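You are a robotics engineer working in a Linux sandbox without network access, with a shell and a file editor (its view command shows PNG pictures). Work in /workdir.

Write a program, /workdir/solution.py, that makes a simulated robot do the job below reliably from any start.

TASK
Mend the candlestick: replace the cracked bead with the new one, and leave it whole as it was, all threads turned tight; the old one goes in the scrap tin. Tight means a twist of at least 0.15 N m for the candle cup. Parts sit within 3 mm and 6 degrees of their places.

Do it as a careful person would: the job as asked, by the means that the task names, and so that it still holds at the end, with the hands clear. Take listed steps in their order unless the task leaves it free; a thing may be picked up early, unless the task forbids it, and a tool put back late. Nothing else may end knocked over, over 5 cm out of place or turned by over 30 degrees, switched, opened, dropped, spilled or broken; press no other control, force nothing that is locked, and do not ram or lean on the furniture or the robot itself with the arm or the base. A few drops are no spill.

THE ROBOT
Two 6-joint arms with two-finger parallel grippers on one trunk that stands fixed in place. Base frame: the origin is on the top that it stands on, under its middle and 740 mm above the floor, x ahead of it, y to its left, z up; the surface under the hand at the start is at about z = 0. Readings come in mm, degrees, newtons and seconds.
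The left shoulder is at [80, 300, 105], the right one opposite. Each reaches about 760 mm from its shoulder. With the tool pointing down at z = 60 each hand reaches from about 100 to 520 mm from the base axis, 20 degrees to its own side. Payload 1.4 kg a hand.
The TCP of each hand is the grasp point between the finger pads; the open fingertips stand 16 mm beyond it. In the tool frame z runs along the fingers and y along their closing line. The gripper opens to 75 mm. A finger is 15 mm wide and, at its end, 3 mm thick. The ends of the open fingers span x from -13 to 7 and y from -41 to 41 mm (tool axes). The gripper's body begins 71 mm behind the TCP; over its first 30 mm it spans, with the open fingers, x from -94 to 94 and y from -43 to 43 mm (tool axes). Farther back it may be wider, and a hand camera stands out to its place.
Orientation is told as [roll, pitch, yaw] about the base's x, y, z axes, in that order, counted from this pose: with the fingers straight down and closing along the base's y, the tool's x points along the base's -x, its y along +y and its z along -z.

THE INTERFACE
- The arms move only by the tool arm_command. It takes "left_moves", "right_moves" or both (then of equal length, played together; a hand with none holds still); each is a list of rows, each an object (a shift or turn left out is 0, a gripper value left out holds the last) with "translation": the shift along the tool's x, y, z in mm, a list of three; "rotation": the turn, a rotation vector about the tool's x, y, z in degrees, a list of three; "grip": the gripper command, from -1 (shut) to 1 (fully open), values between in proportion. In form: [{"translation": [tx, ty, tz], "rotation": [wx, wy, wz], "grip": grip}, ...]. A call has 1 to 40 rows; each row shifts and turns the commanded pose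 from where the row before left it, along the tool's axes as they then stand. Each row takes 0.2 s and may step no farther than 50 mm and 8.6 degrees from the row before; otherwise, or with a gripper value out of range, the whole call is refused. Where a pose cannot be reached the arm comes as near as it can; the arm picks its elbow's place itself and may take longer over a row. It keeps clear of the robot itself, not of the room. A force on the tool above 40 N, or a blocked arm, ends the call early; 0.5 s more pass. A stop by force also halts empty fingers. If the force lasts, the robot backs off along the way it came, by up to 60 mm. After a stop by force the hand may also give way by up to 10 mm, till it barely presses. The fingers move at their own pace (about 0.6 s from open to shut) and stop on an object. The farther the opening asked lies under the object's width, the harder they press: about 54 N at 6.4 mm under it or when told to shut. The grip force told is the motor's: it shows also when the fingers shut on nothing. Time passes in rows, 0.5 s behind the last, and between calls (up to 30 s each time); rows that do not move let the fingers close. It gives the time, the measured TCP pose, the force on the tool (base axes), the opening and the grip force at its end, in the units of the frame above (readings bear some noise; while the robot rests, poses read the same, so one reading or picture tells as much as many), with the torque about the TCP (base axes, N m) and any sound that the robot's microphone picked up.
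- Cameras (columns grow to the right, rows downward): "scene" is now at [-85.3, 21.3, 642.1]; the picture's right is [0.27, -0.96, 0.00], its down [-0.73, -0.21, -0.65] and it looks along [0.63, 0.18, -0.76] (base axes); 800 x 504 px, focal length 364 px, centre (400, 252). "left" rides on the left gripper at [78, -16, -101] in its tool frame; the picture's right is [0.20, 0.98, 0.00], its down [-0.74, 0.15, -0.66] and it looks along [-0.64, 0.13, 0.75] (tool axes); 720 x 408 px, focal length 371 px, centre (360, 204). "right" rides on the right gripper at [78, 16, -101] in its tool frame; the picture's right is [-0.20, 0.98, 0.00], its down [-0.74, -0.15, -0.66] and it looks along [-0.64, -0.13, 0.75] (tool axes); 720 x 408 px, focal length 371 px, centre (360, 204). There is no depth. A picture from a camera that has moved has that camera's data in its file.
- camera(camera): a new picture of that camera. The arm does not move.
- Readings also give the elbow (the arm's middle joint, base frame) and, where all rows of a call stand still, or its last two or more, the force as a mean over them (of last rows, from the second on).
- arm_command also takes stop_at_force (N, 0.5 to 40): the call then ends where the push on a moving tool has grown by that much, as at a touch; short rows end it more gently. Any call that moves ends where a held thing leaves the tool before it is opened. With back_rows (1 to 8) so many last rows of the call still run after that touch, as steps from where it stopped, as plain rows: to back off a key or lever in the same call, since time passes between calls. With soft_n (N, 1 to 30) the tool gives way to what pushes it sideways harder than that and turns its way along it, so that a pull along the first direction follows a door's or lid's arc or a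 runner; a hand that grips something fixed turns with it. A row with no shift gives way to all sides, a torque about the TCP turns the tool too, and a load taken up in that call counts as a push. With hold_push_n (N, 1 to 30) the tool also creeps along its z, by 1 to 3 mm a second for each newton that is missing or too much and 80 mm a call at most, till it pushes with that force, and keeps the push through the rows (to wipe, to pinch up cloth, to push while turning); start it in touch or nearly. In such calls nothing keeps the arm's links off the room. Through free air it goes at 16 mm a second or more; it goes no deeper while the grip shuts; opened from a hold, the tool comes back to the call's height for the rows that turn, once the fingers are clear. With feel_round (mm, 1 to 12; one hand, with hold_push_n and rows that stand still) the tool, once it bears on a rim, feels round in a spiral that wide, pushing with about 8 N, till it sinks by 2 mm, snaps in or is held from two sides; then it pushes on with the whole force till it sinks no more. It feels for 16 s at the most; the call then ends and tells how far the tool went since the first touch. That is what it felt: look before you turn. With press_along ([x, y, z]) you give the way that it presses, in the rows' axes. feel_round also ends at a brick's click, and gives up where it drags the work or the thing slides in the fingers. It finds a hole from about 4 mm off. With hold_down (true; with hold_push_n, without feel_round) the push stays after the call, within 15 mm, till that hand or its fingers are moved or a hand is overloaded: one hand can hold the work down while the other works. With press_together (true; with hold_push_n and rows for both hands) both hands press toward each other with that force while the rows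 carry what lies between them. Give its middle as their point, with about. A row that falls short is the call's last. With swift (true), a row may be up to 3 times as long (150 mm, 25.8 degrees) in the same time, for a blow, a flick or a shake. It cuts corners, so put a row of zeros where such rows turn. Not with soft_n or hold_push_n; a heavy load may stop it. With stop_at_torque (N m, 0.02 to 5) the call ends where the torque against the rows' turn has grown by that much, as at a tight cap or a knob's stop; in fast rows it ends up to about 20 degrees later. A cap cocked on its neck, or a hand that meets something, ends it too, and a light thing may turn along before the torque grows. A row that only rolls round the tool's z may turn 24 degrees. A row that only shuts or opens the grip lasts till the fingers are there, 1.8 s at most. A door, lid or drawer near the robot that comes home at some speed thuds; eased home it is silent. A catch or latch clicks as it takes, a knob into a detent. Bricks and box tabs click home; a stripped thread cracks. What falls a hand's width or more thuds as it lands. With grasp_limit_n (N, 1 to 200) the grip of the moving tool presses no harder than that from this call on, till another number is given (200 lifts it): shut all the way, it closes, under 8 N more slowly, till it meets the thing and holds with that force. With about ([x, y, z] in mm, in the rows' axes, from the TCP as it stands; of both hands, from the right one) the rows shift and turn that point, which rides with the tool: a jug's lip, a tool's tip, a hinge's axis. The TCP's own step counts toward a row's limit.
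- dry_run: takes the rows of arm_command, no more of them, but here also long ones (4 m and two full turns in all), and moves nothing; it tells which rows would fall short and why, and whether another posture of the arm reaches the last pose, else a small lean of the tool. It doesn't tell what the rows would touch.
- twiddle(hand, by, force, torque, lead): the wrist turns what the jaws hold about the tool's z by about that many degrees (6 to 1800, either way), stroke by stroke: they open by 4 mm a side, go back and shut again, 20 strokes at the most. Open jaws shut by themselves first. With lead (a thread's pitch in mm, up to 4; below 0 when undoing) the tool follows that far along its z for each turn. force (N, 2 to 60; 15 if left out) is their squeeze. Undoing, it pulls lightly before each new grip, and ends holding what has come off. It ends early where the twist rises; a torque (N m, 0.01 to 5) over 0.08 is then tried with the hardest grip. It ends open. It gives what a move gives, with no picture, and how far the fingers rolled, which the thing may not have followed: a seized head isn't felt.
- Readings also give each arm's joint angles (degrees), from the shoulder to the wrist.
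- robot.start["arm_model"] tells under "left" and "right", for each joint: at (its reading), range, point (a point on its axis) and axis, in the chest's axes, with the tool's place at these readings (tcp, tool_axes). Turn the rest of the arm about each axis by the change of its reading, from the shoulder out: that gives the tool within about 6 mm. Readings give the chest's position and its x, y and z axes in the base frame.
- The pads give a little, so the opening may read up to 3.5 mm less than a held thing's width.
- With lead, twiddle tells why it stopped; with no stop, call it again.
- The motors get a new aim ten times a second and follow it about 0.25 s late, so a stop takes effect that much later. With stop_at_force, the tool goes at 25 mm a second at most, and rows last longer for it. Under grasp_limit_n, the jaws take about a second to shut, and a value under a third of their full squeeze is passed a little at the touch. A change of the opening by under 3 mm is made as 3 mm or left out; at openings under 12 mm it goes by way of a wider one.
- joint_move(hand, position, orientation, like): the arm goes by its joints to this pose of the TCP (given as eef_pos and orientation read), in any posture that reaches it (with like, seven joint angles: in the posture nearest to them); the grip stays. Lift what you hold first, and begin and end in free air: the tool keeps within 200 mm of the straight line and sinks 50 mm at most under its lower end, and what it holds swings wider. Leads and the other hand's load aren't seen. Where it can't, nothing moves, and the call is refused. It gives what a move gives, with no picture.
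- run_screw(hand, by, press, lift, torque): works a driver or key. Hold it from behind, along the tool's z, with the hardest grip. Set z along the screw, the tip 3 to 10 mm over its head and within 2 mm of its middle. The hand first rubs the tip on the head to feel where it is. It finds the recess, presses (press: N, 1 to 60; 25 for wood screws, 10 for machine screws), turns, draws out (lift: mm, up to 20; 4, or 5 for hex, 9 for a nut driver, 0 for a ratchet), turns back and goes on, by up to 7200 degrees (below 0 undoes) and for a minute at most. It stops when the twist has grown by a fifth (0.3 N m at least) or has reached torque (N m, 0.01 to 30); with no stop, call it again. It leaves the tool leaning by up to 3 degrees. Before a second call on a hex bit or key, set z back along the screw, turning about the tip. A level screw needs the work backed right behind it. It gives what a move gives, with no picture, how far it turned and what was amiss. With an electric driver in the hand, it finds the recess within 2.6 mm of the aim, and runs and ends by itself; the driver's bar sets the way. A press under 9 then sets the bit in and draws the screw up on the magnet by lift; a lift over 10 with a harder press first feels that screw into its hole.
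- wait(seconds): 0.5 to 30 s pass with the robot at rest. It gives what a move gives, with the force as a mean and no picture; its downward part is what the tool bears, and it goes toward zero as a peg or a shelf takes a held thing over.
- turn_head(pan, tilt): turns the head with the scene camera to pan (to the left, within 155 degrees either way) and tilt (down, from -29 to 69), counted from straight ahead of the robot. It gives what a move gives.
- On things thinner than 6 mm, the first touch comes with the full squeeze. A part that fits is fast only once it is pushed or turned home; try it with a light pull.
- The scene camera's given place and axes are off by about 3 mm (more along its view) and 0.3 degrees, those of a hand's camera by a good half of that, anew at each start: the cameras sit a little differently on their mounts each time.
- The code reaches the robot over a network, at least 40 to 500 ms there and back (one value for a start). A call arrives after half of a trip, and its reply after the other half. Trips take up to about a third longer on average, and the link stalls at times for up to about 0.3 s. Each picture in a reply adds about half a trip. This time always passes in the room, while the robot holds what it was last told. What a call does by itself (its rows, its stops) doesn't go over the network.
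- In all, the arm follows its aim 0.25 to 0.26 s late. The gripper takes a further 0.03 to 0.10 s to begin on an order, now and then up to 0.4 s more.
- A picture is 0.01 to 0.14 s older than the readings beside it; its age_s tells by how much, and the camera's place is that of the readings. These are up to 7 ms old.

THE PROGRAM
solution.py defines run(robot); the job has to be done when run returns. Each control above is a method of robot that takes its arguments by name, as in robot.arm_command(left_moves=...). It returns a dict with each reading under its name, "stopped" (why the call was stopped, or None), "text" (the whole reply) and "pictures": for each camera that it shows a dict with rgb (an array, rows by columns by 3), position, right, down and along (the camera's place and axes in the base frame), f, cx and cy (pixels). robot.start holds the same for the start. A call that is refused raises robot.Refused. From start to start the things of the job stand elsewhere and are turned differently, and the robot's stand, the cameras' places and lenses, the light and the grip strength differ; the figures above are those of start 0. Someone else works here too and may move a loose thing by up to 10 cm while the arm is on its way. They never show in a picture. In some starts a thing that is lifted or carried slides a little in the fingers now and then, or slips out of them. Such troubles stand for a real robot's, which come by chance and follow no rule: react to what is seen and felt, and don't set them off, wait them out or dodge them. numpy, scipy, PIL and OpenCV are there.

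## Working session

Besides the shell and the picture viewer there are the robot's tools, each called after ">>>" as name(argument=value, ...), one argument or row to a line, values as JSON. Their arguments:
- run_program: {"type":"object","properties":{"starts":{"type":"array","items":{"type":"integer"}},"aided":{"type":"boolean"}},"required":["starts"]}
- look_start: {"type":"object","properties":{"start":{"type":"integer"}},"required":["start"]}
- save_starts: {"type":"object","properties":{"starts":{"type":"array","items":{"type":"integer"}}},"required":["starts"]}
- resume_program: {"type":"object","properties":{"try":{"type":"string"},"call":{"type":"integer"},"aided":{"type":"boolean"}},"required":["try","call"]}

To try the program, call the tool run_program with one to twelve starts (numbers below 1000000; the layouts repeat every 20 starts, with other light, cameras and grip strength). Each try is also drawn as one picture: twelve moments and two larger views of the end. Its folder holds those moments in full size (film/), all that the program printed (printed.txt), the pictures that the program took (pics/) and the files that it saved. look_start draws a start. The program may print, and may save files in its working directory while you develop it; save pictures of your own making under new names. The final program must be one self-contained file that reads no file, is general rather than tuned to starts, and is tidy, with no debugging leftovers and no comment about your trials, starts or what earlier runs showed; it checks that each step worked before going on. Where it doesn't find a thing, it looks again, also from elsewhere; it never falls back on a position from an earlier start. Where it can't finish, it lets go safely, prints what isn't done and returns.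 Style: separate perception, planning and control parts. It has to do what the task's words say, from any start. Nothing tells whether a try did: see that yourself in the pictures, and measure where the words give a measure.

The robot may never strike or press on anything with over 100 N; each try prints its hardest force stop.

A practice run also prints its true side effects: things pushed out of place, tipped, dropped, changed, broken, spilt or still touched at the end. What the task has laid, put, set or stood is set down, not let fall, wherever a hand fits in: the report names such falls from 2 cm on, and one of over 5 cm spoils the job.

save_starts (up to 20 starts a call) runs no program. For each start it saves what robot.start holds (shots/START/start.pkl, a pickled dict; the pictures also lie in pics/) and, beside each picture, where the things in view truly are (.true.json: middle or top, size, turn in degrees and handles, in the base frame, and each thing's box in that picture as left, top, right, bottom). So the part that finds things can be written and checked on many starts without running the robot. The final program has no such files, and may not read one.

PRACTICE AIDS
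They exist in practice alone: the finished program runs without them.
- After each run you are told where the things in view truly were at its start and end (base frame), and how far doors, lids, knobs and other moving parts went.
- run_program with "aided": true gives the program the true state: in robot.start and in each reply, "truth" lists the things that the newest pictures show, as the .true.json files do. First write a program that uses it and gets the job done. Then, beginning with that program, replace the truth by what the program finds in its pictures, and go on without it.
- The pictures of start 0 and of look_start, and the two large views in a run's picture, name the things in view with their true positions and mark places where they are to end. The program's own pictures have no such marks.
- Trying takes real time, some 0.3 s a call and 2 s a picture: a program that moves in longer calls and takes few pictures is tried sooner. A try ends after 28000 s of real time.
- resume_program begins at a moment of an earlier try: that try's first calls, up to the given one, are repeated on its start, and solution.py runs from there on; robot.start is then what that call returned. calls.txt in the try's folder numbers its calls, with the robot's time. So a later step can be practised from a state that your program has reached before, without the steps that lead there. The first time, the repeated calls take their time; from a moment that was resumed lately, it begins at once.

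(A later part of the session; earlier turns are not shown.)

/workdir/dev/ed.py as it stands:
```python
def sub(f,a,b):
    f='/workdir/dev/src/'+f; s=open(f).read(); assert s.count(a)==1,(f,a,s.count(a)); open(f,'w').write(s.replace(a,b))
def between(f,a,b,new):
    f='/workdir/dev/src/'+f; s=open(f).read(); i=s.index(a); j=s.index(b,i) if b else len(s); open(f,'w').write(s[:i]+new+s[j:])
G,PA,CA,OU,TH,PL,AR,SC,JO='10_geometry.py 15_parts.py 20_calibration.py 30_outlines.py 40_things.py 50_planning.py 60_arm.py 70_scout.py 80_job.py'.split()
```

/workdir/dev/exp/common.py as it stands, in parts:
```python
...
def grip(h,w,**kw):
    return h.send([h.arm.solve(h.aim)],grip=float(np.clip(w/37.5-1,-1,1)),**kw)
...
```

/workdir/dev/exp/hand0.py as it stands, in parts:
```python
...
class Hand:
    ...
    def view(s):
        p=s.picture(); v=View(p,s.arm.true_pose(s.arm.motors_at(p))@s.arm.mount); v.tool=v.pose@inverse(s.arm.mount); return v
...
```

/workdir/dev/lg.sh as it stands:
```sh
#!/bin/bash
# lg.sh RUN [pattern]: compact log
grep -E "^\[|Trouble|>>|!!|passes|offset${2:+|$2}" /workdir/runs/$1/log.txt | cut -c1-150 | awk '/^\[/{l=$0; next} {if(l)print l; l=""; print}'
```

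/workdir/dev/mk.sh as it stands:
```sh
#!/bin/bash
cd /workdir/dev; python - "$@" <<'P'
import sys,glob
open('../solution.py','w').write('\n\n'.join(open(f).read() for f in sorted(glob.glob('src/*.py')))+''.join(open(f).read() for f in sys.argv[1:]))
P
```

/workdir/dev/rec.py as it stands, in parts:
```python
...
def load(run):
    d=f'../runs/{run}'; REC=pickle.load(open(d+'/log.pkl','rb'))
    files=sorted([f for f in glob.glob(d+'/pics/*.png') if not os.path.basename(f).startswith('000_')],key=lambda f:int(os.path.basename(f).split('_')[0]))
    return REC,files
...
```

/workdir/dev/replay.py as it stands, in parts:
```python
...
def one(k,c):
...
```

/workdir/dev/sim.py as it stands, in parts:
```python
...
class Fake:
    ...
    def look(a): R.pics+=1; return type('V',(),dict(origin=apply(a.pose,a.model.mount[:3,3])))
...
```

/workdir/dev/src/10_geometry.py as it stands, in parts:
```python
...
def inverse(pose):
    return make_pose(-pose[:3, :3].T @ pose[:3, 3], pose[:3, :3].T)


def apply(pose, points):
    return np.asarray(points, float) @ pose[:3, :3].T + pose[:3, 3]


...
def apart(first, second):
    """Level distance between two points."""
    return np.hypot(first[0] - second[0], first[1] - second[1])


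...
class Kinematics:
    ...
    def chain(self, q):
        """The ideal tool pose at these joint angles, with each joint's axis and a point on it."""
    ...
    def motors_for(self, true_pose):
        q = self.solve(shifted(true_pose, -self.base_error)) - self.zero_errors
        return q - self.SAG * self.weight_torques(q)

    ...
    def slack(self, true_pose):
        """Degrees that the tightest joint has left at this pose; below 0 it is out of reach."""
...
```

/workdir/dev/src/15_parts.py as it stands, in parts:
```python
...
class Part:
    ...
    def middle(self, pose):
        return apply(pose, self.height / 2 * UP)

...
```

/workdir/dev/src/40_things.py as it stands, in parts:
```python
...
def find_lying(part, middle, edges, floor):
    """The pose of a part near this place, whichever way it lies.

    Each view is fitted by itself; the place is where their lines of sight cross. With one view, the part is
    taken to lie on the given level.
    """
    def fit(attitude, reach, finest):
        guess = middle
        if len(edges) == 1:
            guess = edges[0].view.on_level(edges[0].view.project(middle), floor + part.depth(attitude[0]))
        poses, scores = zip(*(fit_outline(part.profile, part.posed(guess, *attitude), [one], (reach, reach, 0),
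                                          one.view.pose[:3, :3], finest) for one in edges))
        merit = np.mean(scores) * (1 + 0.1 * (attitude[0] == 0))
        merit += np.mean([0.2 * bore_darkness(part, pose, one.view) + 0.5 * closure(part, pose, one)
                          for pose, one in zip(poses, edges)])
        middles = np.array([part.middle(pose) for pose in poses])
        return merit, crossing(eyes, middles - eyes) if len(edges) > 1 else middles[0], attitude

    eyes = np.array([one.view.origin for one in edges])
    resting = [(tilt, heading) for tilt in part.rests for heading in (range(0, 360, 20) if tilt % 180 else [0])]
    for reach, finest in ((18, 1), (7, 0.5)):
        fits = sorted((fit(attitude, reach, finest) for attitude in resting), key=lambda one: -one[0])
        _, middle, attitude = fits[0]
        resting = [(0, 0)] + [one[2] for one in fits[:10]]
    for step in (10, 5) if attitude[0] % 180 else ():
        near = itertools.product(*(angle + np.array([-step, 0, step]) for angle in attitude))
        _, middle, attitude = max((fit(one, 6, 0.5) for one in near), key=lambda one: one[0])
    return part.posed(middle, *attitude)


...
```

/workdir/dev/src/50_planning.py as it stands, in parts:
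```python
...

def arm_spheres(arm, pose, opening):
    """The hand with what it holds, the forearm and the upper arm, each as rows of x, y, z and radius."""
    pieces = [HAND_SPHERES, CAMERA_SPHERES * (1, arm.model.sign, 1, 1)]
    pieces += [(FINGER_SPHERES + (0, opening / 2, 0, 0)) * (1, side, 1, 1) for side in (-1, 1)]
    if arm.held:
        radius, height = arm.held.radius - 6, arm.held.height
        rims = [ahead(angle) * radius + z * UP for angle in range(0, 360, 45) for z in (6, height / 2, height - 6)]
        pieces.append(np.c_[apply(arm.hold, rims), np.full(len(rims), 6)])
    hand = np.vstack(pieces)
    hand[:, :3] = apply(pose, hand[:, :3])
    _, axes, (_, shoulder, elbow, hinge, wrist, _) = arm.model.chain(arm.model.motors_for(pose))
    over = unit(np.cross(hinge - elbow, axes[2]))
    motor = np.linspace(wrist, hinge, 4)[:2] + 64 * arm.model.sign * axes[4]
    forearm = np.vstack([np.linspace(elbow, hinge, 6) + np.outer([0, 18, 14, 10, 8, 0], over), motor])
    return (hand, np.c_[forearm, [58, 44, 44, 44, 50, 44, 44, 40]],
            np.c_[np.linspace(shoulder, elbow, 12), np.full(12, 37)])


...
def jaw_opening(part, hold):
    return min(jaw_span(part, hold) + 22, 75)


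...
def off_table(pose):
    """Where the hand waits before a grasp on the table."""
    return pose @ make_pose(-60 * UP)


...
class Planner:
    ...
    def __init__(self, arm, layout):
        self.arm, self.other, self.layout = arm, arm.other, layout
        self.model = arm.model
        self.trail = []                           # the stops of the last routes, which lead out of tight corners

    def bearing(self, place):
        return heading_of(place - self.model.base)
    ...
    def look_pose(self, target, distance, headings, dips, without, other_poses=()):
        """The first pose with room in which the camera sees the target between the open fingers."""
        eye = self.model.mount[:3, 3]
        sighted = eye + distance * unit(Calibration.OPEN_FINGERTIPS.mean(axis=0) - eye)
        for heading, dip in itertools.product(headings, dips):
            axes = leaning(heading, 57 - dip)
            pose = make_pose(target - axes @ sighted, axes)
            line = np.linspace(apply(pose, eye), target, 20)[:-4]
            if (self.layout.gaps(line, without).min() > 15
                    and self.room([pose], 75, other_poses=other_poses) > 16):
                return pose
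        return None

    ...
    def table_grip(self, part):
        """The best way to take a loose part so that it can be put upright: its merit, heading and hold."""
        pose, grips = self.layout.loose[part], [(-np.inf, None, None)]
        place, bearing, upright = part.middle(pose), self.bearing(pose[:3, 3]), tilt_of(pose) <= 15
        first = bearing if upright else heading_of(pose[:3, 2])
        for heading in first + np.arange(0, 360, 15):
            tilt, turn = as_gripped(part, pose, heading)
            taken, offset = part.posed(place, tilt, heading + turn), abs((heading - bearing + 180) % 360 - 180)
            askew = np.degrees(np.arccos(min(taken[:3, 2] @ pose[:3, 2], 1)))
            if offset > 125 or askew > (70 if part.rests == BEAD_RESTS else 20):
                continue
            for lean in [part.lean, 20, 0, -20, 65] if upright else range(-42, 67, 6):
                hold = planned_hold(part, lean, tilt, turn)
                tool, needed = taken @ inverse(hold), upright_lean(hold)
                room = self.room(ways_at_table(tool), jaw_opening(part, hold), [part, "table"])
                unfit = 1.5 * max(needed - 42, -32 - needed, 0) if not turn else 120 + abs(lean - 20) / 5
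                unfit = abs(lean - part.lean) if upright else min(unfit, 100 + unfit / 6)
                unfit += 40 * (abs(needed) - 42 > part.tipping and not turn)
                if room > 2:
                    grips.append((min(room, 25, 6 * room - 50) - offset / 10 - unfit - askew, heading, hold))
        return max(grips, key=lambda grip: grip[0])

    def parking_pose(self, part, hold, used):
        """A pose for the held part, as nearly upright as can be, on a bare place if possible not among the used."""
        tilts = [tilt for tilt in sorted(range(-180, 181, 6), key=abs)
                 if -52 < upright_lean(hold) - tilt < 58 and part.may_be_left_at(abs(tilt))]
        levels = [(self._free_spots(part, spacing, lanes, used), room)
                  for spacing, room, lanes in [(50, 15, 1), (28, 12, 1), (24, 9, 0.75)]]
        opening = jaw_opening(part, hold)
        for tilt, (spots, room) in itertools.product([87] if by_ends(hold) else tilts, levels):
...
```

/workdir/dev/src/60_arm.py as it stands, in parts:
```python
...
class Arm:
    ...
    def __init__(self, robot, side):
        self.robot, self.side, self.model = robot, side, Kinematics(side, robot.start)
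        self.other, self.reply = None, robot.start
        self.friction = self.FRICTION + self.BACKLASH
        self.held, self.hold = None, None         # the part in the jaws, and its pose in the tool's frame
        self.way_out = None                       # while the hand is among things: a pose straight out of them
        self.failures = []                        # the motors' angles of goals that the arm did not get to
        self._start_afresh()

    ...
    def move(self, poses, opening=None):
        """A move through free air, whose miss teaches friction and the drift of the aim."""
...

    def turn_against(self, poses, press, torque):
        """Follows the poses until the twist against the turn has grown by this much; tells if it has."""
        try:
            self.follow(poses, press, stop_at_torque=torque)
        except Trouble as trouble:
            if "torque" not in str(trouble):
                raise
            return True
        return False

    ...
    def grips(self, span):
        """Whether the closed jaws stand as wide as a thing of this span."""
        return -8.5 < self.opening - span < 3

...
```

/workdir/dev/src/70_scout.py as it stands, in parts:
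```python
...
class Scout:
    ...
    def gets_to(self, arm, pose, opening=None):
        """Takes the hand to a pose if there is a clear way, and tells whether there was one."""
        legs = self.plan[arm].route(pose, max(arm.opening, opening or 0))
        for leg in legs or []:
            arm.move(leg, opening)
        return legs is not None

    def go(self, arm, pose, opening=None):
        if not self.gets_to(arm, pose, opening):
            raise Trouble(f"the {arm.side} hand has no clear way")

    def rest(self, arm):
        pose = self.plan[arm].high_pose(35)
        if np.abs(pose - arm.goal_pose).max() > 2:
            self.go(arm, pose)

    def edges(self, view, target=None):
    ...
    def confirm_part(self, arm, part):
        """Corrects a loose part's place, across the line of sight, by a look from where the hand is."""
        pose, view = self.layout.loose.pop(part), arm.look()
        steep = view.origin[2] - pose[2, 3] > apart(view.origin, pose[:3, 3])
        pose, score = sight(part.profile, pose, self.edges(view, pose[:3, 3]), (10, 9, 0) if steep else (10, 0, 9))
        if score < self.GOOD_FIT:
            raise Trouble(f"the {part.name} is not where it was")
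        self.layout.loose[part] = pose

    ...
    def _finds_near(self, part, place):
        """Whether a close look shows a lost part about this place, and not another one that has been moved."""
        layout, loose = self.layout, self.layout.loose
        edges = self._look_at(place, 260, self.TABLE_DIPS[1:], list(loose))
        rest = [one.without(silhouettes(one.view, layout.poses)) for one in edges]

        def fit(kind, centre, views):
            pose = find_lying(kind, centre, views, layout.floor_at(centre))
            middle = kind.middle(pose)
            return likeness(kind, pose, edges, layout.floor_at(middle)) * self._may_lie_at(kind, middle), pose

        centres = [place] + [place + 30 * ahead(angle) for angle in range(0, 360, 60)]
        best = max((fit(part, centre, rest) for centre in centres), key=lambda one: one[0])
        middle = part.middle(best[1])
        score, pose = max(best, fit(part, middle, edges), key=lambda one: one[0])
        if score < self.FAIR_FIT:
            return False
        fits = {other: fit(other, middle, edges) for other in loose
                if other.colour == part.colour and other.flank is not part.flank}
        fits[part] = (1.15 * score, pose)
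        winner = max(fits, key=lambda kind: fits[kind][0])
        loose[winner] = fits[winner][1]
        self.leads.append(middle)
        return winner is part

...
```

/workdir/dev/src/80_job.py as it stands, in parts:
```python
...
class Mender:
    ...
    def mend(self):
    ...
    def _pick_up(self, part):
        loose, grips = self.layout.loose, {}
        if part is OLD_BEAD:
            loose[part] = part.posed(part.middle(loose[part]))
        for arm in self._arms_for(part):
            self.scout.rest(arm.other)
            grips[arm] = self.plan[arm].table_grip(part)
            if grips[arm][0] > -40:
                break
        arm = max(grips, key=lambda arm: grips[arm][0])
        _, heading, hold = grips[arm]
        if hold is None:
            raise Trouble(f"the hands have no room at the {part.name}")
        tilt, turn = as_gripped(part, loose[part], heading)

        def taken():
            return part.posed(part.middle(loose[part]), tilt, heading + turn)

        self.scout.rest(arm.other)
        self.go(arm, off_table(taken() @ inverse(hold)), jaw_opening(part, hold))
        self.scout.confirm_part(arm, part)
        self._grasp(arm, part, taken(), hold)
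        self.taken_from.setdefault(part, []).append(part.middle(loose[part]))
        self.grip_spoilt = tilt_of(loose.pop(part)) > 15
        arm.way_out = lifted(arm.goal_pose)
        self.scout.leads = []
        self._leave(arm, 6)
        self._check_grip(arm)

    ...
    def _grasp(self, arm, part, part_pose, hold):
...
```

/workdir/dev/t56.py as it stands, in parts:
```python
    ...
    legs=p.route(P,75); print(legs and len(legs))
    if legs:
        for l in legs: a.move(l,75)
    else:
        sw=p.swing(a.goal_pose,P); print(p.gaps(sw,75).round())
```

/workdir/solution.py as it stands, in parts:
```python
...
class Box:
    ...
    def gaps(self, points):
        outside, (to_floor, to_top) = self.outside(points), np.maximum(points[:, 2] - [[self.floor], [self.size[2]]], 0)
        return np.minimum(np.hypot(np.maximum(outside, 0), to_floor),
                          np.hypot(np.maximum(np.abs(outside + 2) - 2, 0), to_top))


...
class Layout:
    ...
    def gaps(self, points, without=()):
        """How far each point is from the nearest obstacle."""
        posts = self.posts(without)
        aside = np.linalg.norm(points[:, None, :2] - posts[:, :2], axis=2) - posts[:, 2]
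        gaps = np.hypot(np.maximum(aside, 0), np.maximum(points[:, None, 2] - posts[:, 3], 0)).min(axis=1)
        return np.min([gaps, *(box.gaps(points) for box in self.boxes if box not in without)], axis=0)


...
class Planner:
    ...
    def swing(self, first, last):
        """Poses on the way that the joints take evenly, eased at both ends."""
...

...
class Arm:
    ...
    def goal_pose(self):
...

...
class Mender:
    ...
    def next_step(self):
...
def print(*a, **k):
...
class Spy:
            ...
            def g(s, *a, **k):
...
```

View /workdir/runs/047_start47/film.png

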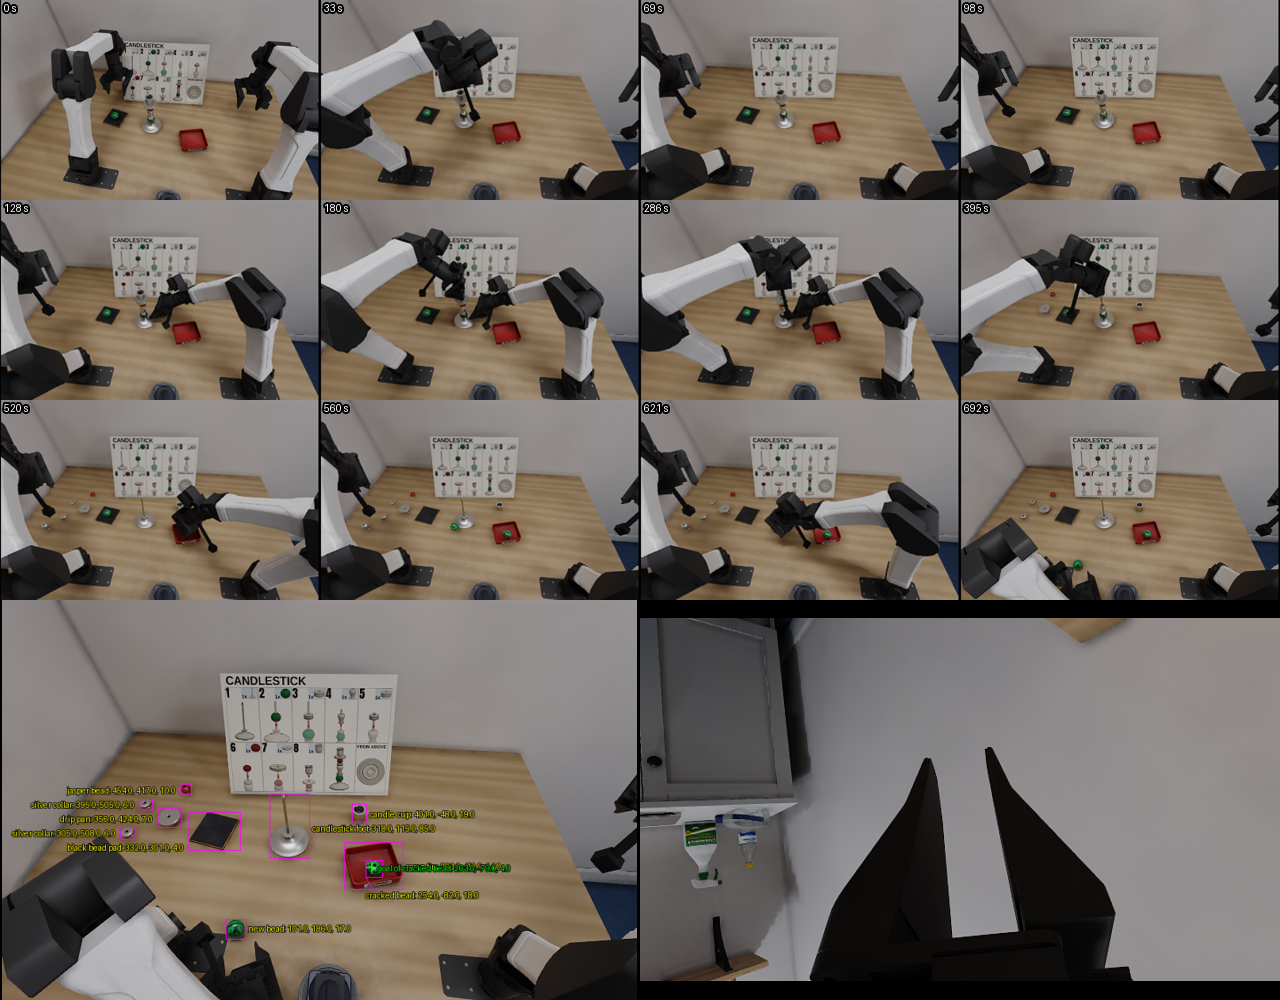

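```bash
cd /workdir/dev; cat mkr.sh; grep -n -A48 "^class Kinematics" src/10_geometry.py | cut -d- -f2- | head -5; sed -n '/^class Kinematics/,$p' src/10_geometry.py; cat > exp/x_stuck.py <<'E'


def stuck(M):
    a = M.left; c = a._call
    def call(rows, **o):
        try: c(rows, **o)
        finally: print('X', len(rows), a.reply['left_joint angles'], a.motors, a.goal, a.aim[:3, 3], a.reply['left_eef_pos'], [l for l in a.reply['text'].split(chr(10)) if 'reach' in l or 'row' in l])
    a._call = call
    r = M.plan[a].route
    def route(g, o):
        legs = r(g, o); print('ROUTE', g[:3, 3], legs and [(len(l), a.model.motors_for(l[-1]).round()) for l in legs]); return legs
    M.plan[a].route = route
    try: M.next_step()
    except Trouble as e: print('T', e)
    P = M.plan[a]; print('G', P.gaps([a.goal_pose], 75), a.model.slack(a.goal_pose), a.goal_pose[:3, 3])
    for k in P.trail[-2:]: print('G', P.gaps(P.swing(a.goal_pose, k), 75).round())
E
./mkr.sh "('047_start47', 328, lambda M: stuck(M))" exp/x_stuck.py; tail -30 ../solution.py | head -5
```

```text
#!/bin/bash
# mkr.sh "('027_start3', 155)"  -> harness with resume
cd /workdir/dev; python - "$1" <<'P'
import sys
open('/tmp/h.py','w').write(open('exp/harness.py').read().replace('#RESUME#','RESUME = '+sys.argv[1]))
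P
./mk.sh ${2:-} /tmp/h.py
115:class Kinematics:
    """One arm's chain, with the errors that lie between its motor readings and the true hand."""

    SHOULDER_OFFSET, UPPER_ARM, FOREARM, FOREARM_BEND, WRIST = 20.0, 264.06, 252.24, 13.75, 73.9
    TCP_FROM_WRIST = np.array([44.0, 0.0, 166.3])
class Kinematics:
    """One arm's chain, with the errors that lie between its motor readings and the true hand."""

    SHOULDER_OFFSET, UPPER_ARM, FOREARM, FOREARM_BEND, WRIST = 20.0, 264.06, 252.24, 13.75, 73.9
    TCP_FROM_WRIST = np.array([44.0, 0.0, 166.3])
    LINK_WEIGHTS = np.array([14.4, 9.6, 4.6, 11.3])            # N: upper arm, forearm, wrist, hand
    SAG = np.array([0.0, 0.045, 0.05, 0.15, 0.65, 0.0])        # degrees for each N m on a joint

    def __init__(self, side, start):
        model = start["arm_model"][side]
        self.sign = 1.0 if side == "left" else -1.0
        self.base = at_height(model["point"][0], start["chest position"][2])
        self.limits = np.delete(np.array(model["range"], float), 2, axis=0)
        self.told_mount = inverse(read_tool_pose(start, side)) @ read_camera_pose(start["pictures"][side])
        self.mount = self.told_mount.copy()
        self.zero_errors = np.zeros(6)
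        self.base_error = np.zeros(3)

    def chain(self, q):
        """The ideal tool pose at these joint angles, with each joint's axis and a point on it."""
        s = self.sign
        plane = rot(2, -s * q[0])
        shoulder = self.base + plane[:, 0] * self.SHOULDER_OFFSET
        elbow = shoulder + (plane @ rot(1, q[1]))[:, 2] * self.UPPER_ARM
        hinge = elbow + (plane @ rot(1, q[1] + q[2] - self.FOREARM_BEND))[:, 2] * self.FOREARM
        link = plane @ rot(1, q[1] + q[2] + q[3])
        wrist = hinge + link[:, 2] * self.WRIST
        tool = link @ rot(0, -s * (q[4] - 90)) @ rot(2, -s * q[5])
        axes = np.array([-s * UP, plane[:, 1], plane[:, 1], plane[:, 1], -s * link[:, 0], -s * tool[:, 2]])
        points = np.array([self.base, shoulder, elbow, hinge, wrist, wrist])
        return make_pose(wrist + tool @ self.TCP_FROM_WRIST, tool), axes, points

    def solve(self, pose):
        """The ideal joint angles for a tool pose; the arm is stretched where it is too far."""
        x, y, z = pose[:3, 3] - pose[:3, :3] @ self.TCP_FROM_WRIST - self.base
        bearing = heading_of((x, y))
        tool = rot(2, -bearing) @ pose[:3, :3]
        swing = np.degrees(np.arcsin(np.clip(tool[1, 2], -1, 1)))
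        pitch = (np.degrees(np.arctan2(tool[0, 2], tool[2, 2])) + 60) % 360 - 60
        out = np.hypot(x, y) - self.SHOULDER_OFFSET - self.WRIST * np.sin(np.radians(pitch))
        up = z - self.WRIST * np.cos(np.radians(pitch))
        a, b = self.UPPER_ARM, self.FOREARM
        bend = np.arccos(np.clip((out ** 2 + up ** 2 - a ** 2 - b ** 2) / (2 * a * b), -1, 1))
        shoulder = np.degrees(np.arctan2(out, up) - np.arctan2(b * np.sin(bend), a + b * np.cos(bend)))
        elbow = np.degrees(bend) + self.FOREARM_BEND
        roll = heading_of(((rot(1, pitch) @ rot(0, -swing)).T @ tool)[:, 0])
        s = self.sign
        return np.array([-s * bearing, shoulder, elbow, pitch - shoulder - elbow, 90 + s * swing, -s * roll])

    def weight_torques(self, q):
        pose, axes, points = self.chain(q)
        centres = np.vstack([(points[1:4] + points[2:5]) / 2, points[4] + 60 * pose[:3, 2]])
        torques = np.zeros(6)
        for joint in range(1, 5):
            lever = self.LINK_WEIGHTS[joint - 1:] @ (centres[joint - 1:] - points[joint]) / 1000
            torques[joint] = axes[joint, 1] * lever[0] - axes[joint, 0] * lever[1]
        return torques

    def link_angles(self, motors):
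        return motors + self.zero_errors + self.SAG * self.weight_torques(motors)

    def true_pose(self, motors):
        return shifted(self.chain(self.link_angles(motors))[0], self.base_error)

    def motors_for(self, true_pose):
        q = self.solve(shifted(true_pose, -self.base_error)) - self.zero_errors
        return q - self.SAG * self.weight_torques(q)

    def motors_at(self, picture):
        return self.solve(read_camera_pose(picture) @ inverse(self.told_mount))

    def slack(self, true_pose):
        """Degrees that the tightest joint has left at this pose; below 0 it is out of reach."""
        q = self.solve(shifted(true_pose, -self.base_error))
        stretch, fold = q[2] - self.FOREARM_BEND - 15, 155 - q[2]
        q -= self.zero_errors
        return min((q - self.limits[:, 0]).min(), (self.limits[:, 1] - q).min(), stretch, fold)


                if n == '_regrip_cup':
                    ts = {t['name']: t for t in SPY.truth if 'centre' in t}; c, ft = ts.get('candle cup'), ts.get('candlestick foot')
                    print('   cup', round(s.layout.cup_turns, 2), c and (c['yaw'], c['centre'][2]), ft and ft['yaw'], c and ft and (c['yaw'] - ft['yaw'] + 180) % 360 - 180, 'twist', SPY.tw)
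                if n == '_release_cup':
                    ts = {t['name']: t for t in SPY.truth if 'centre' in t}; c, ft = ts.get('candle cup'), ts.get('candlestick foot')
```

>>> resume_program(
  try="047_start47",
  call=328,
  aided=true,
)

```text
start 47: the program ran to its end; ended at 690 s after 12 calls; force stops 0; side effects: stick bead is still touched; picture: runs/048_start47/film.png
truly, at the start (base frame, mm): candlestick foot middle [318.0, 116.0, 85.0], turned -124.0 degrees; new bead middle [332.0, 298.0, 22.0], turned -101.0 degrees; silver collar middle [318.0, 116.0, 70.0], turned -124.0 degrees; silver baluster middle [318.0, 116.0, 96.0], turned -124.0 degrees; silver collar middle [318.0, 116.0, 122.0], turned -124.0 degrees; drip pan middle [318.0, 116.0, 155.0], turned -124.0 degrees; candle cup middle [318.0, 116.0, 180.0], turned -124.0 degrees; cracked bead middle [318.0, 116.0, 50.0], turned -124.0 degrees; stick tin top [263.0, -79.0, 4.0], turned -75.0 degrees; black bead pad middle [332.0, 298.0, 4.0], turned -101.0 degrees; candlestick leaflet middle [562.0, 90.0, 133.0], turned -86.0 degrees; scrap tin middle [263.0, -79.0, 14.0], turned -75.0 degrees
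truly, at the end (base frame, mm): candlestick foot middle [318.0, 115.0, 85.0], turned -123.0 degrees; new bead middle [101.0, 186.0, 17.0], turned -32.0 degrees; silver collar middle [395.0, 505.0, 6.0], turned -55.0 degrees; silver collar middle [305.0, 508.0, 6.0], turned -44.0 degrees; jasper bead middle [454.0, 417.0, 10.0], turned -69.0 degrees; drip pan middle [356.0, 424.0, 7.0], turned -63.0 degrees; candle cup middle [401.0, -48.0, 19.0], turned -127.0 degrees; cracked bead middle [254.0, -82.0, 18.0], turned -120.0 degrees; stick tin top [263.0, -79.0, 4.0], turned -75.0 degrees; black bead pad middle [332.0, 301.0, 4.0], turned -101.0 degrees; scrap tin middle [263.0, -79.0, 14.0], turned -75.0 degrees
328 ROUTE [234.6 239.6 154.9] [(24, ([  0., -34., 124.,  69.,  57., -57.]))]
329 X 24 [0.6, -34.6, 0.0, 123.6, 69.5, 57.7, -56.9] [  0.5 -34.6 123.7  69.5  57.8 -56.8] [  0.4 -34.5 123.6  69.2  57.5 -56.9] [235.3 238.9 158.2] [236.5, 240.4, 159.5] []
330 ROUTE [165.5 119.6 154.9] [(14, ([ 79., -26., 119.,  69., 125.,  68.]))]
331 X 14 [78.6, -25.6, 0.0, 119.1, 68.6, 125.1, 67.3] [ 78.6 -25.6 119.1  68.6 125.1  67.3] [ 78.7 -25.8 119.1  69.  125.2  67.5] [162.6 105.4 163.1] [162.5, 106.6, 160.8] []
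333 ROUTE [ 13.5 179.5 114.4] [(14, ([  0., -34., 124.,  69.,  57., -57.])), (17, ([112., -31., 128.,  85., 103., 113.]))]
334 X 14 [0.2, -34.6, 0.0, 123.8, 69.7, 57.7, -56.9] [  0.3 -34.6 123.8  69.7  57.7 -57. ] [  0.4 -34.5 123.6  69.2  57.5 -56.9] [236.  240.5 158.4] [235.8, 241.8, 158.5] []
335 X 18 [111.9, -31.2, 0.0, 127.8, 85.1, 102.8, 113.0] [111.7 -31.2 127.9  85.1 102.7 112.9] [112.  -31.3 127.9  84.9 102.6 113.4] [  4.5 169.7 114.3] [4.0, 168.2, 116.5] []
336 ROUTE [101.  185.3  86.5] [(17, ([  0., -34., 124.,  69.,  57., -57.])), (19, ([ 89., -29., 134.,  71.,  90., -45.]))]
337 X 19 [0.1, -34.7, 0.0, 123.5, 69.2, 57.5, -57.0] [  0.2 -34.7 123.5  69.2  57.4 -57. ] [  0.4 -34.5 123.6  69.2  57.5 -56.9] [240.6 240.4 163.5] [238.6, 241.2, 161.2] []
338 X 19 [88.6, -29.0, 0.0, 134.3, 71.4, 90.4, -44.8] [ 88.6 -29.  134.4  71.4  90.4 -44.8] [ 88.9 -29.2 134.4  71.5  90.4 -44.5] [ 94.6 177.8  85.7] [95.1, 174.2, 87.3] []
340 X 3 [89.4, -28.9, 0.0, 136.5, 69.4, 90.6, -44.0] [ 89.5 -28.9 136.5  69.4  90.6 -43.9] [ 89.5 -28.9 136.5  69.4  90.6 -43.9] [ 93.4 175.1  78.2] [93.4, 175.1, 78.2] ["left hand out of reach, approached as far as the arm can: row 2 (row 2: the arm would meet the robot's body; short by 8.0 mm and 0.0 degrees)"]
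340 T the left arm fell short
340 G [9.9] 18.393389584560623 [100.  185.7  77.2]
340 G [ 10.  10.   9.   9.  10.  10.   2.  -7. -15. -18. -16. -14.  -4.   7.   7.   8.   6.   4.   3.   4.   6.   8.  12.  14.  16.  18.  20.  21.  22.  23.  23.]
340 G [10. 11. 14. 17. 20. 25. 31. 38. 45. 50. 52. 54. 56. 57. 59. 60. 61. 62. 62.]
340 END 340 690.2 5 cpu 8
```

```bash
cd /workdir/dev; cat > /tmp/e.py <<'E'
from ed import *
sub(G,'''        stretch, fold = q[2] - self.FOREARM_BEND - 15, 155 - q[2]
''','''        stretch, fold, to_trunk = q[2] - self.FOREARM_BEND - 15, 155 - q[2], 108 - q[0]
''')
sub(G,".min(), stretch, fold)",".min(), stretch, fold, to_trunk)")
# line of sight
sub(PL,'''

def arm_spheres(''','''
    def sight_gap(self, eye, target, without):
        """How near the line of sight passes by an obstacle, short of the target."""
        return self.gaps(np.linspace(eye, target, 20)[:-4], without).min()


def arm_spheres(''')
sub(PL,'''            line = np.linspace(apply(pose, eye), target, 20)[:-4]
            if (self.layout.gaps(line, without).min() > 15
''','''            if (self.layout.sight_gap(apply(pose, eye), target, without) > 15
''')
between(SC,"        pose, view = self.layout.loose.pop(part), arm.look()","        steep =",'''        view = arm.look()
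        if self.layout.sight_gap(view.origin, part.middle(self.layout.loose[part]), [part]) < 6:
            return
        pose = self.layout.loose.pop(part)
''')
sub(PL,'''                if room > 2:
                    grips.append((min(room, 25, 6 * room - 50) - offset / 10 - unfit - askew, heading, hold))
        return max(grips, key=lambda grip: grip[0])
''','''                if room > 2:
                    merit = min(room, 25, 6 * room - 50) - offset / 10 - unfit - askew
                    grips.append((merit - self._awkwardness(part, place, tool), heading, hold))
        return max(grips, key=lambda grip: grip[0])

    def _awkwardness(self, part, place, tool):
        """Of a grip: close to the arm's own base, hidden from its camera, or like one that has missed."""
        motors, eye = self.model.motors_for(tool), apply(off_table(tool), self.model.mount[:3, 3])
        return (80 * (apart(place, self.model.base) < 170) + 12 * (self.layout.sight_gap(eye, place, [part]) < 8)
                + 30 * sum(np.abs(motors - self.model.motors_for(miss)).max() < 20 for miss in self.misses))
''')
sub(PL,'''which lead out of tight corners
''','''which lead out of tight corners
        self.misses = []                          # the poses of grips on the table that came to nothing
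''')
sub(JO,'''        self.go(arm, off_table(taken() @ inverse(hold)), jaw_opening(part, hold))
        self.scout.confirm_part(arm, part)
        self._grasp(arm, part, taken(), hold)
''','''        self.plan[arm].misses.append(taken() @ inverse(hold))
        self.go(arm, off_table(taken() @ inverse(hold)), jaw_opening(part, hold))
        self.scout.confirm_part(arm, part)
        self._grasp(arm, part, taken(), hold)
        self.plan[arm].misses.pop()
''')
sub(TH,"for step in (10, 5) if attitude[0] % 180 else ():","for step in (15, 15, 10, 10, 5) if attitude[0] % 180 else ():")
# backing out
sub(SC,'''        for leg in legs or []:
            arm.move(leg, opening)
''','''        if legs:
            arm.way_in = [arm.goal_pose, *itertools.chain(*legs)]
        for leg in legs or []:
            arm.move(leg, opening)
''')
sub(SC,'''        if np.abs(pose - arm.goal_pose).max() > 2:
            self.go(arm, pose)
''','''        if np.abs(pose - arm.goal_pose).max() > 2 and not self.gets_to(arm, pose):
            arm.back_out()
            self.go(arm, pose)
''')
sub(AR,'''        self.way_out = None  ''','''        self.way_in = []                          # the poses of the last route
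        self.way_out = None  ''')
sub(AR,'''    def turn_against(''','''    def back_out(self):
        """Goes back along the last route, if the hand is still on it."""
        way, self.way_in = self.way_in, []
        misses = [np.abs(self.model.motors_for(pose) - self.goal).max() for pose in way]
        if min(misses, default=np.inf) < 10:
            self.move(way[np.argmin(misses)::-1])

    def turn_against(''')
E
PYTHONPATH=. python /tmp/e.py; cat /tmp/rp.out; wc -l /tmp/r1 /tmp/r2
```

```text
      4 find FALSE;      3 find POOR;    106 find none;     38 find ok;      1 take FALSE;      2 take POOR;      9 take none;    116 take ok;
30 POOR 044_start42 take lower_collar [62, 63] (np.float64(8.4), 0, 0) 0.46 1
33 POOR 044_start42 take upper_collar [88, 89] (np.float64(8.2), 0, 0) 0.5 1
45 FALSE 045_start45 find new_bead [107, 108] (np.float64(75.5), 0, 0) 0.44 9
54 FALSE 045_start45 find cracked_bead [199, 200] [295. 305.  24.] 0.5 8
68 POOR 045_start47 find new_bead [78] (np.float64(7.0), 25, 180) 0.41 3
69 POOR 045_start47 find new_bead [85] (np.float64(3.7), 50, 75) 0.43 5
77 FALSE 045_start47 take baluster [183, 184] [ 370. -133.   20.] 0.27 1
78 FALSE 045_start47 find baluster [191, 192] [140.  81.  23.] 0.31 7
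80 FALSE 045_start47 find baluster [249, 250] [ 373. -131.   19.] 0.21 9
149 POOR 046_start47 find drip_pan [144, 145] (np.float64(8.9), 10, 169) 0.48 14
  140 /tmp/r1
  139 /tmp/r2
  279 total
```

```bash
cd /workdir/dev; cat > /tmp/e.py <<'E'
from ed import *
sub(SC,'''        score, pose = max(best, fit(part, middle, edges), key=lambda one: one[0])
''','''        again = fit(part, middle, edges)
        score, pose = again if again[0] > 0.75 * best[0] else best
''')
E
PYTHONPATH=. python /tmp/e.py; ./py replay.py 149 & (cat simall.sh; bash simall.sh 2>&1 | cut -c1-60); wait; cp /tmp/cases.pkl /tmp/cases_046.pkl; ./py replay.py collect; python - <<'E'
import pickle
cs=pickle.load(open('/tmp/cases.pkl','rb'))
print([(k,c['place'][:2].round().tolist()) for k,c in enumerate(cs) if c['run']=='047_start51' and c['part']=='baluster' and abs(c['place'][0]-420)<45 and abs(c['place'][1]-122)<40])
E
```

```text
(OMP_NUM_THREADS=1 python sim.py 0 1 2 3 4 5 6 7 8 9 > /tmp/s1 2>&1 &  OMP_NUM_THREADS=1 python sim.py 10 11 12 13 14 15 16 17 18 19 > /tmp/s2 2>&1; wait); cat /tmp/s1 /tmp/s2
149 ok 046_start47 find drip_pan [144, 145] (np.float64(2.6), 170, 169) 0.48 26
0 [310. 150.] ok 415 3350 53 few 0 [('stroke', 100), ('strok
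1 [226. -52.] ok 424 3306 53 few 0 [('stroke', 100), ('strok
2 [193. 152.] ok 422 3491 49 few 0 [('stroke', 100), ('strok
3 [127. 107.] ok 454 3831 51 few 1 [('stroke', 90), ('stroke
4 [243.  39.] ok 415 3268 53 few 0 [('stroke', 100), ('strok
5 [313. 192.] ok 416 3382 53 few 0 [('stroke', 100), ('strok
6 [342. 126.] ok 415 3318 53 few 0 [('stroke', 100), ('strok
7 [318. 116.] ok 411 3358 53 few 0 [('stroke', 100), ('strok
8 [206. 147.] ok 424 3492 49 few 0 [('stroke', 100), ('strok
9 [168.  94.] ok 412 3541 49 few 0 [('stroke', 100), ('strok
10 [179.  68.] ok 442 3606 57 few 0 [('stroke', 100), ('stro
11 [202.  73.] ok 419 3488 53 few 0 [('stroke', 100), ('stro
12 [235.  59.] ok 418 3352 52 few 1 [('stroke', 100), ('stro
13 [342. 137.] ok 413 3329 53 few 0 [('stroke', 100), ('stro
14 [294. 161.] ok 426 3427 53 few 0 [('stroke', 100), ('stro
15 [179.   0.] ok 443 3274 49 few 0 [('stroke', 80), ('strok
16 [384. 106.] ok 419 3367 52 few 1 [('stroke', 100), ('stro
17 [280.  71.] ok 414 3295 53 few 0 [('stroke', 100), ('stro
18 [390.  93.] ok 410 3276 52 few 1 [('stroke', 100), ('stro
19 [322.  50.] ok 433 3377 56 few 1 [('stroke', 100), ('stro
444 Counter({'find_on_table': 285, 'take_from_table': 159})
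[(311, [404.0, 119.0]), (320, [446.0, 131.0]), (325, [445.0, 114.0]), (343, [439.0, 123.0])]
```

```bash
cd /workdir/dev; ./py replay.py 311 320; cat > exp/x_few.py <<'E'


def few(M, n):
    M.MOST_STEPS = n; M.mend()
E
./mkr.sh "('047_start47', 328, lambda M: few(M, 6))" exp/x_few.py
```

```text
311 POOR 047_start51 find baluster [58, 59] (np.float64(8.6), 129, 127) 0.33 15
320 ok 047_start51 find baluster [86, 87] (np.float64(7.6), 129, 127) 0.44 16
```

>>> resume_program(
  try="047_start47",
  call=328,
  aided=true,
)

```text
start 47: the program ran to its end; ended at 818 s after 80 calls; force stops 0; side effects: none; picture: runs/049_start47/film.png
truly, at the start (base frame, mm): candlestick foot middle [318.0, 116.0, 85.0], turned -124.0 degrees; new bead middle [332.0, 298.0, 22.0], turned -101.0 degrees; silver collar middle [318.0, 116.0, 70.0], turned -124.0 degrees; silver baluster middle [318.0, 116.0, 96.0], turned -124.0 degrees; silver collar middle [318.0, 116.0, 122.0], turned -124.0 degrees; drip pan middle [318.0, 116.0, 155.0], turned -124.0 degrees; candle cup middle [318.0, 116.0, 180.0], turned -124.0 degrees; cracked bead middle [318.0, 116.0, 50.0], turned -124.0 degrees; stick tin top [263.0, -79.0, 4.0], turned -75.0 degrees; black bead pad middle [332.0, 298.0, 4.0], turned -101.0 degrees; candlestick leaflet middle [562.0, 90.0, 133.0], turned -86.0 degrees; scrap tin middle [263.0, -79.0, 14.0], turned -75.0 degrees
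truly, at the end (base frame, mm): candlestick foot middle [319.0, 115.0, 85.0], turned -123.0 degrees; new bead middle [319.0, 115.0, 50.0], turned -27.0 degrees; silver collar middle [395.0, 505.0, 6.0], turned -55.0 degrees; silver baluster middle [236.0, 551.0, 20.0], turned -31.0 degrees; silver collar middle [305.0, 508.0, 6.0], turned -44.0 degrees; jasper bead middle [454.0, 417.0, 10.0], turned -69.0 degrees; drip pan middle [356.0, 424.0, 7.0], turned -63.0 degrees; candle cup middle [401.0, -48.0, 19.0], turned -127.0 degrees; cracked bead middle [254.0, -82.0, 18.0], turned -120.0 degrees; stick tin top [263.0, -79.0, 4.0], turned -75.0 degrees; black bead pad middle [332.0, 301.0, 4.0], turned -101.0 degrees; scrap tin middle [263.0, -79.0, 14.0], turned -75.0 degrees
408 Not done: the lower collar is not on the rod; the baluster is not on the rod; the upper collar is not on the rod; the red bead is not on the rod; the drip pan is not on the rod; the candle cup is not on the rod; the candle cup has not been turned tight.
408 END 408 817.7 20 cpu 15
```

```bash
cd /workdir/dev; ./lg.sh 049_start47 | head -30;  ./mkr.sh "('047_start51', 269, lambda M: few(M, 6))" exp/x_few.py
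```

```text
[386 774s] thread_on left new bead
   offset [-4.7  1.5 11.1] ('true', ([-5.,  1.]), np.float64(11.0), 179) hold [-0.6 -0.4  5.9]
   offset [-1.9 -0.6  9.4] ('true', ([-1., -1.]), np.float64(10.0), 179) hold [-0.8 -0.4  5.5]
[398 793s] _feel_for_hole left  new bead
   passes 0 [-1.5  1.4 -8.6]
   offset [ -0.3   0.5 -10.3] ('true', ([0., 0.]), np.float64(-13.0), 179) hold [-2.5 -0.7  3.8]
```

>>> resume_program(
  try="047_start51",
  call=269,
  aided=true,
)

```text
start 51: the program ran to its end; ended at 799 s after 71 calls; force stops 0; side effects: none; picture: runs/050_start51/film.png
truly, at the start (base frame, mm): candlestick foot middle [202.0, 73.0, 85.0], turned -68.0 degrees; new bead middle [275.0, 310.0, 22.0], turned -90.0 degrees; silver collar middle [202.0, 73.0, 70.0], turned -68.0 degrees; silver baluster middle [202.0, 73.0, 96.0], turned -68.0 degrees; silver collar middle [202.0, 73.0, 122.0], turned -68.0 degrees; drip pan middle [202.0, 73.0, 155.0], turned -68.0 degrees; candle cup middle [202.0, 73.0, 180.0], turned -68.0 degrees; cracked bead middle [202.0, 73.0, 50.0], turned -68.0 degrees; stick tin top [323.0, -113.0, 4.0], turned -98.0 degrees; black bead pad middle [275.0, 310.0, 4.0], turned -90.0 degrees; candlestick leaflet middle [534.0, 188.0, 133.0], turned -82.0 degrees; scrap tin middle [323.0, -113.0, 14.0], turned -98.0 degrees
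truly, at the end (base frame, mm): candlestick foot middle [202.0, 73.0, 85.0], turned -68.0 degrees; new bead middle [275.0, 310.0, 22.0], turned -90.0 degrees; silver collar middle [172.0, 588.0, 6.0], turned 93.0 degrees; silver baluster middle [338.0, -255.0, 13.0], turned -78.0 degrees; silver collar middle [291.0, 531.0, 6.0], turned 66.0 degrees; jasper bead middle [338.0, 463.0, 10.0], turned 23.0 degrees; drip pan middle [371.0, 53.0, 7.0], turned -48.0 degrees; candle cup middle [331.0, 182.0, 19.0], turned -27.0 degrees; cracked bead middle [309.0, -117.0, 18.0], turned -101.0 degrees; stick tin top [323.0, -113.0, 4.0], turned -98.0 degrees; black bead pad middle [275.0, 310.0, 4.0], turned -90.0 degrees; candlestick leaflet middle [537.0, 189.0, 133.0], turned -81.0 degrees; scrap tin middle [323.0, -113.0, 14.0], turned -98.0 degrees
340 Not done: the new bead is not on the rod; the lower collar is not on the rod; the baluster is not on the rod; the upper collar is not on the rod; the red bead is not on the rod; the drip pan is not on the rod; the candle cup is not on the rod; the candle cup has not been turned tight.
340 END 340 797.6 14 cpu 28
```

```bash
cd /workdir/dev; grep -E "^\[|Trouble|confirm_part|width" ../runs/050_start51/log.txt | cut -c1-150 | head -40;  ./mkr.sh "('047_start53', 228, lambda M: few(M, 4))" exp/x_few.py
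```

```text
[269 0s] mend
[269 0s] find baluster
[269 0s] finds_on_rod baluster
[273 611s] find_on_table baluster 
   confirm_part #[6] 0.34 at [438.1 126.2  27.2] d [0.  1.6 1.4] | silver baluster err [-15.4  -0.2  -4. ] t127 y-118.0
   width -2.3000000000000007
[287 671s] park right baluster
[297 690s] take_from_rod
   width -1.1000000000000014
[306 716s] park left lower collar
   confirm_part #[8] 0.51 at [158.4 583.5   0.2] d [ 0.7 -0.2  0.2] | silver collar err [-13.6  -4.5   0.2] t0 y93.0
[315 735s] take_from_rod
   width -1.3999999999999986
[328 776s] put_in_tin right cracked bead
[338 798s] finds_in_tin
[340 798s] give_up
```

>>> resume_program(
  try="047_start53",
  call=228,
  aided=true,
)

```text
start 53: the program ran to its end; ended at 571 s after 48 calls; force stops 0; side effects: none; picture: runs/051_start53/film.png
truly, at the start (base frame, mm): candlestick foot middle [342.0, 137.0, 85.0], turned -89.0 degrees; new bead middle [274.0, 251.0, 22.0], turned -79.0 degrees; silver collar middle [342.0, 137.0, 70.0], turned -89.0 degrees; silver baluster middle [342.0, 137.0, 96.0], turned -89.0 degrees; silver collar middle [342.0, 137.0, 122.0], turned -89.0 degrees; drip pan middle [342.0, 137.0, 155.0], turned -89.0 degrees; candle cup middle [342.0, 137.0, 180.0], turned -89.0 degrees; cracked bead middle [342.0, 137.0, 50.0], turned -89.0 degrees; stick tin top [266.0, -119.0, 4.0], turned -99.0 degrees; black bead pad middle [274.0, 251.0, 4.0], turned -79.0 degrees; candlestick leaflet middle [543.0, 103.0, 133.0], turned -81.0 degrees; scrap tin middle [266.0, -119.0, 14.0], turned -99.0 degrees
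truly, at the end (base frame, mm): candlestick foot middle [340.0, 139.0, 85.0], turned -87.0 degrees; new bead middle [274.0, 251.0, 22.0], turned -79.0 degrees; silver collar middle [339.0, 139.0, 70.0], turned -87.0 degrees; silver baluster middle [466.0, 426.0, 20.0], turned -40.0 degrees; silver collar middle [324.0, 486.0, 6.0], turned 39.0 degrees; jasper bead middle [377.0, 417.0, 10.0], turned -37.0 degrees; drip pan middle [404.0, -21.0, 7.0], turned -101.0 degrees; candle cup middle [370.0, 334.0, 19.0], turned -121.0 degrees; cracked bead middle [339.0, 139.0, 50.0], turned -87.0 degrees; stick tin top [266.0, -119.0, 4.0], turned -99.0 degrees; black bead pad middle [274.0, 251.0, 4.0], turned -79.0 degrees; scrap tin middle [266.0, -119.0, 14.0], turned -99.0 degrees
276 Not done: the new bead is not on the rod; the baluster is not on the rod; the upper collar is not on the rod; the red bead is not on the rod; the drip pan is not on the rod; the candle cup is not on the rod; the cracked bead is not in the scrap tin; the candle cup has not been turned tight.
276 END 276 570.9 9 cpu 12
```

```bash
cd /workdir/dev; ./mk.sh exp/harness.py; mkdir -p bak/src_052; cp src/*.py bak/src_052
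```

```text
(no output)
```

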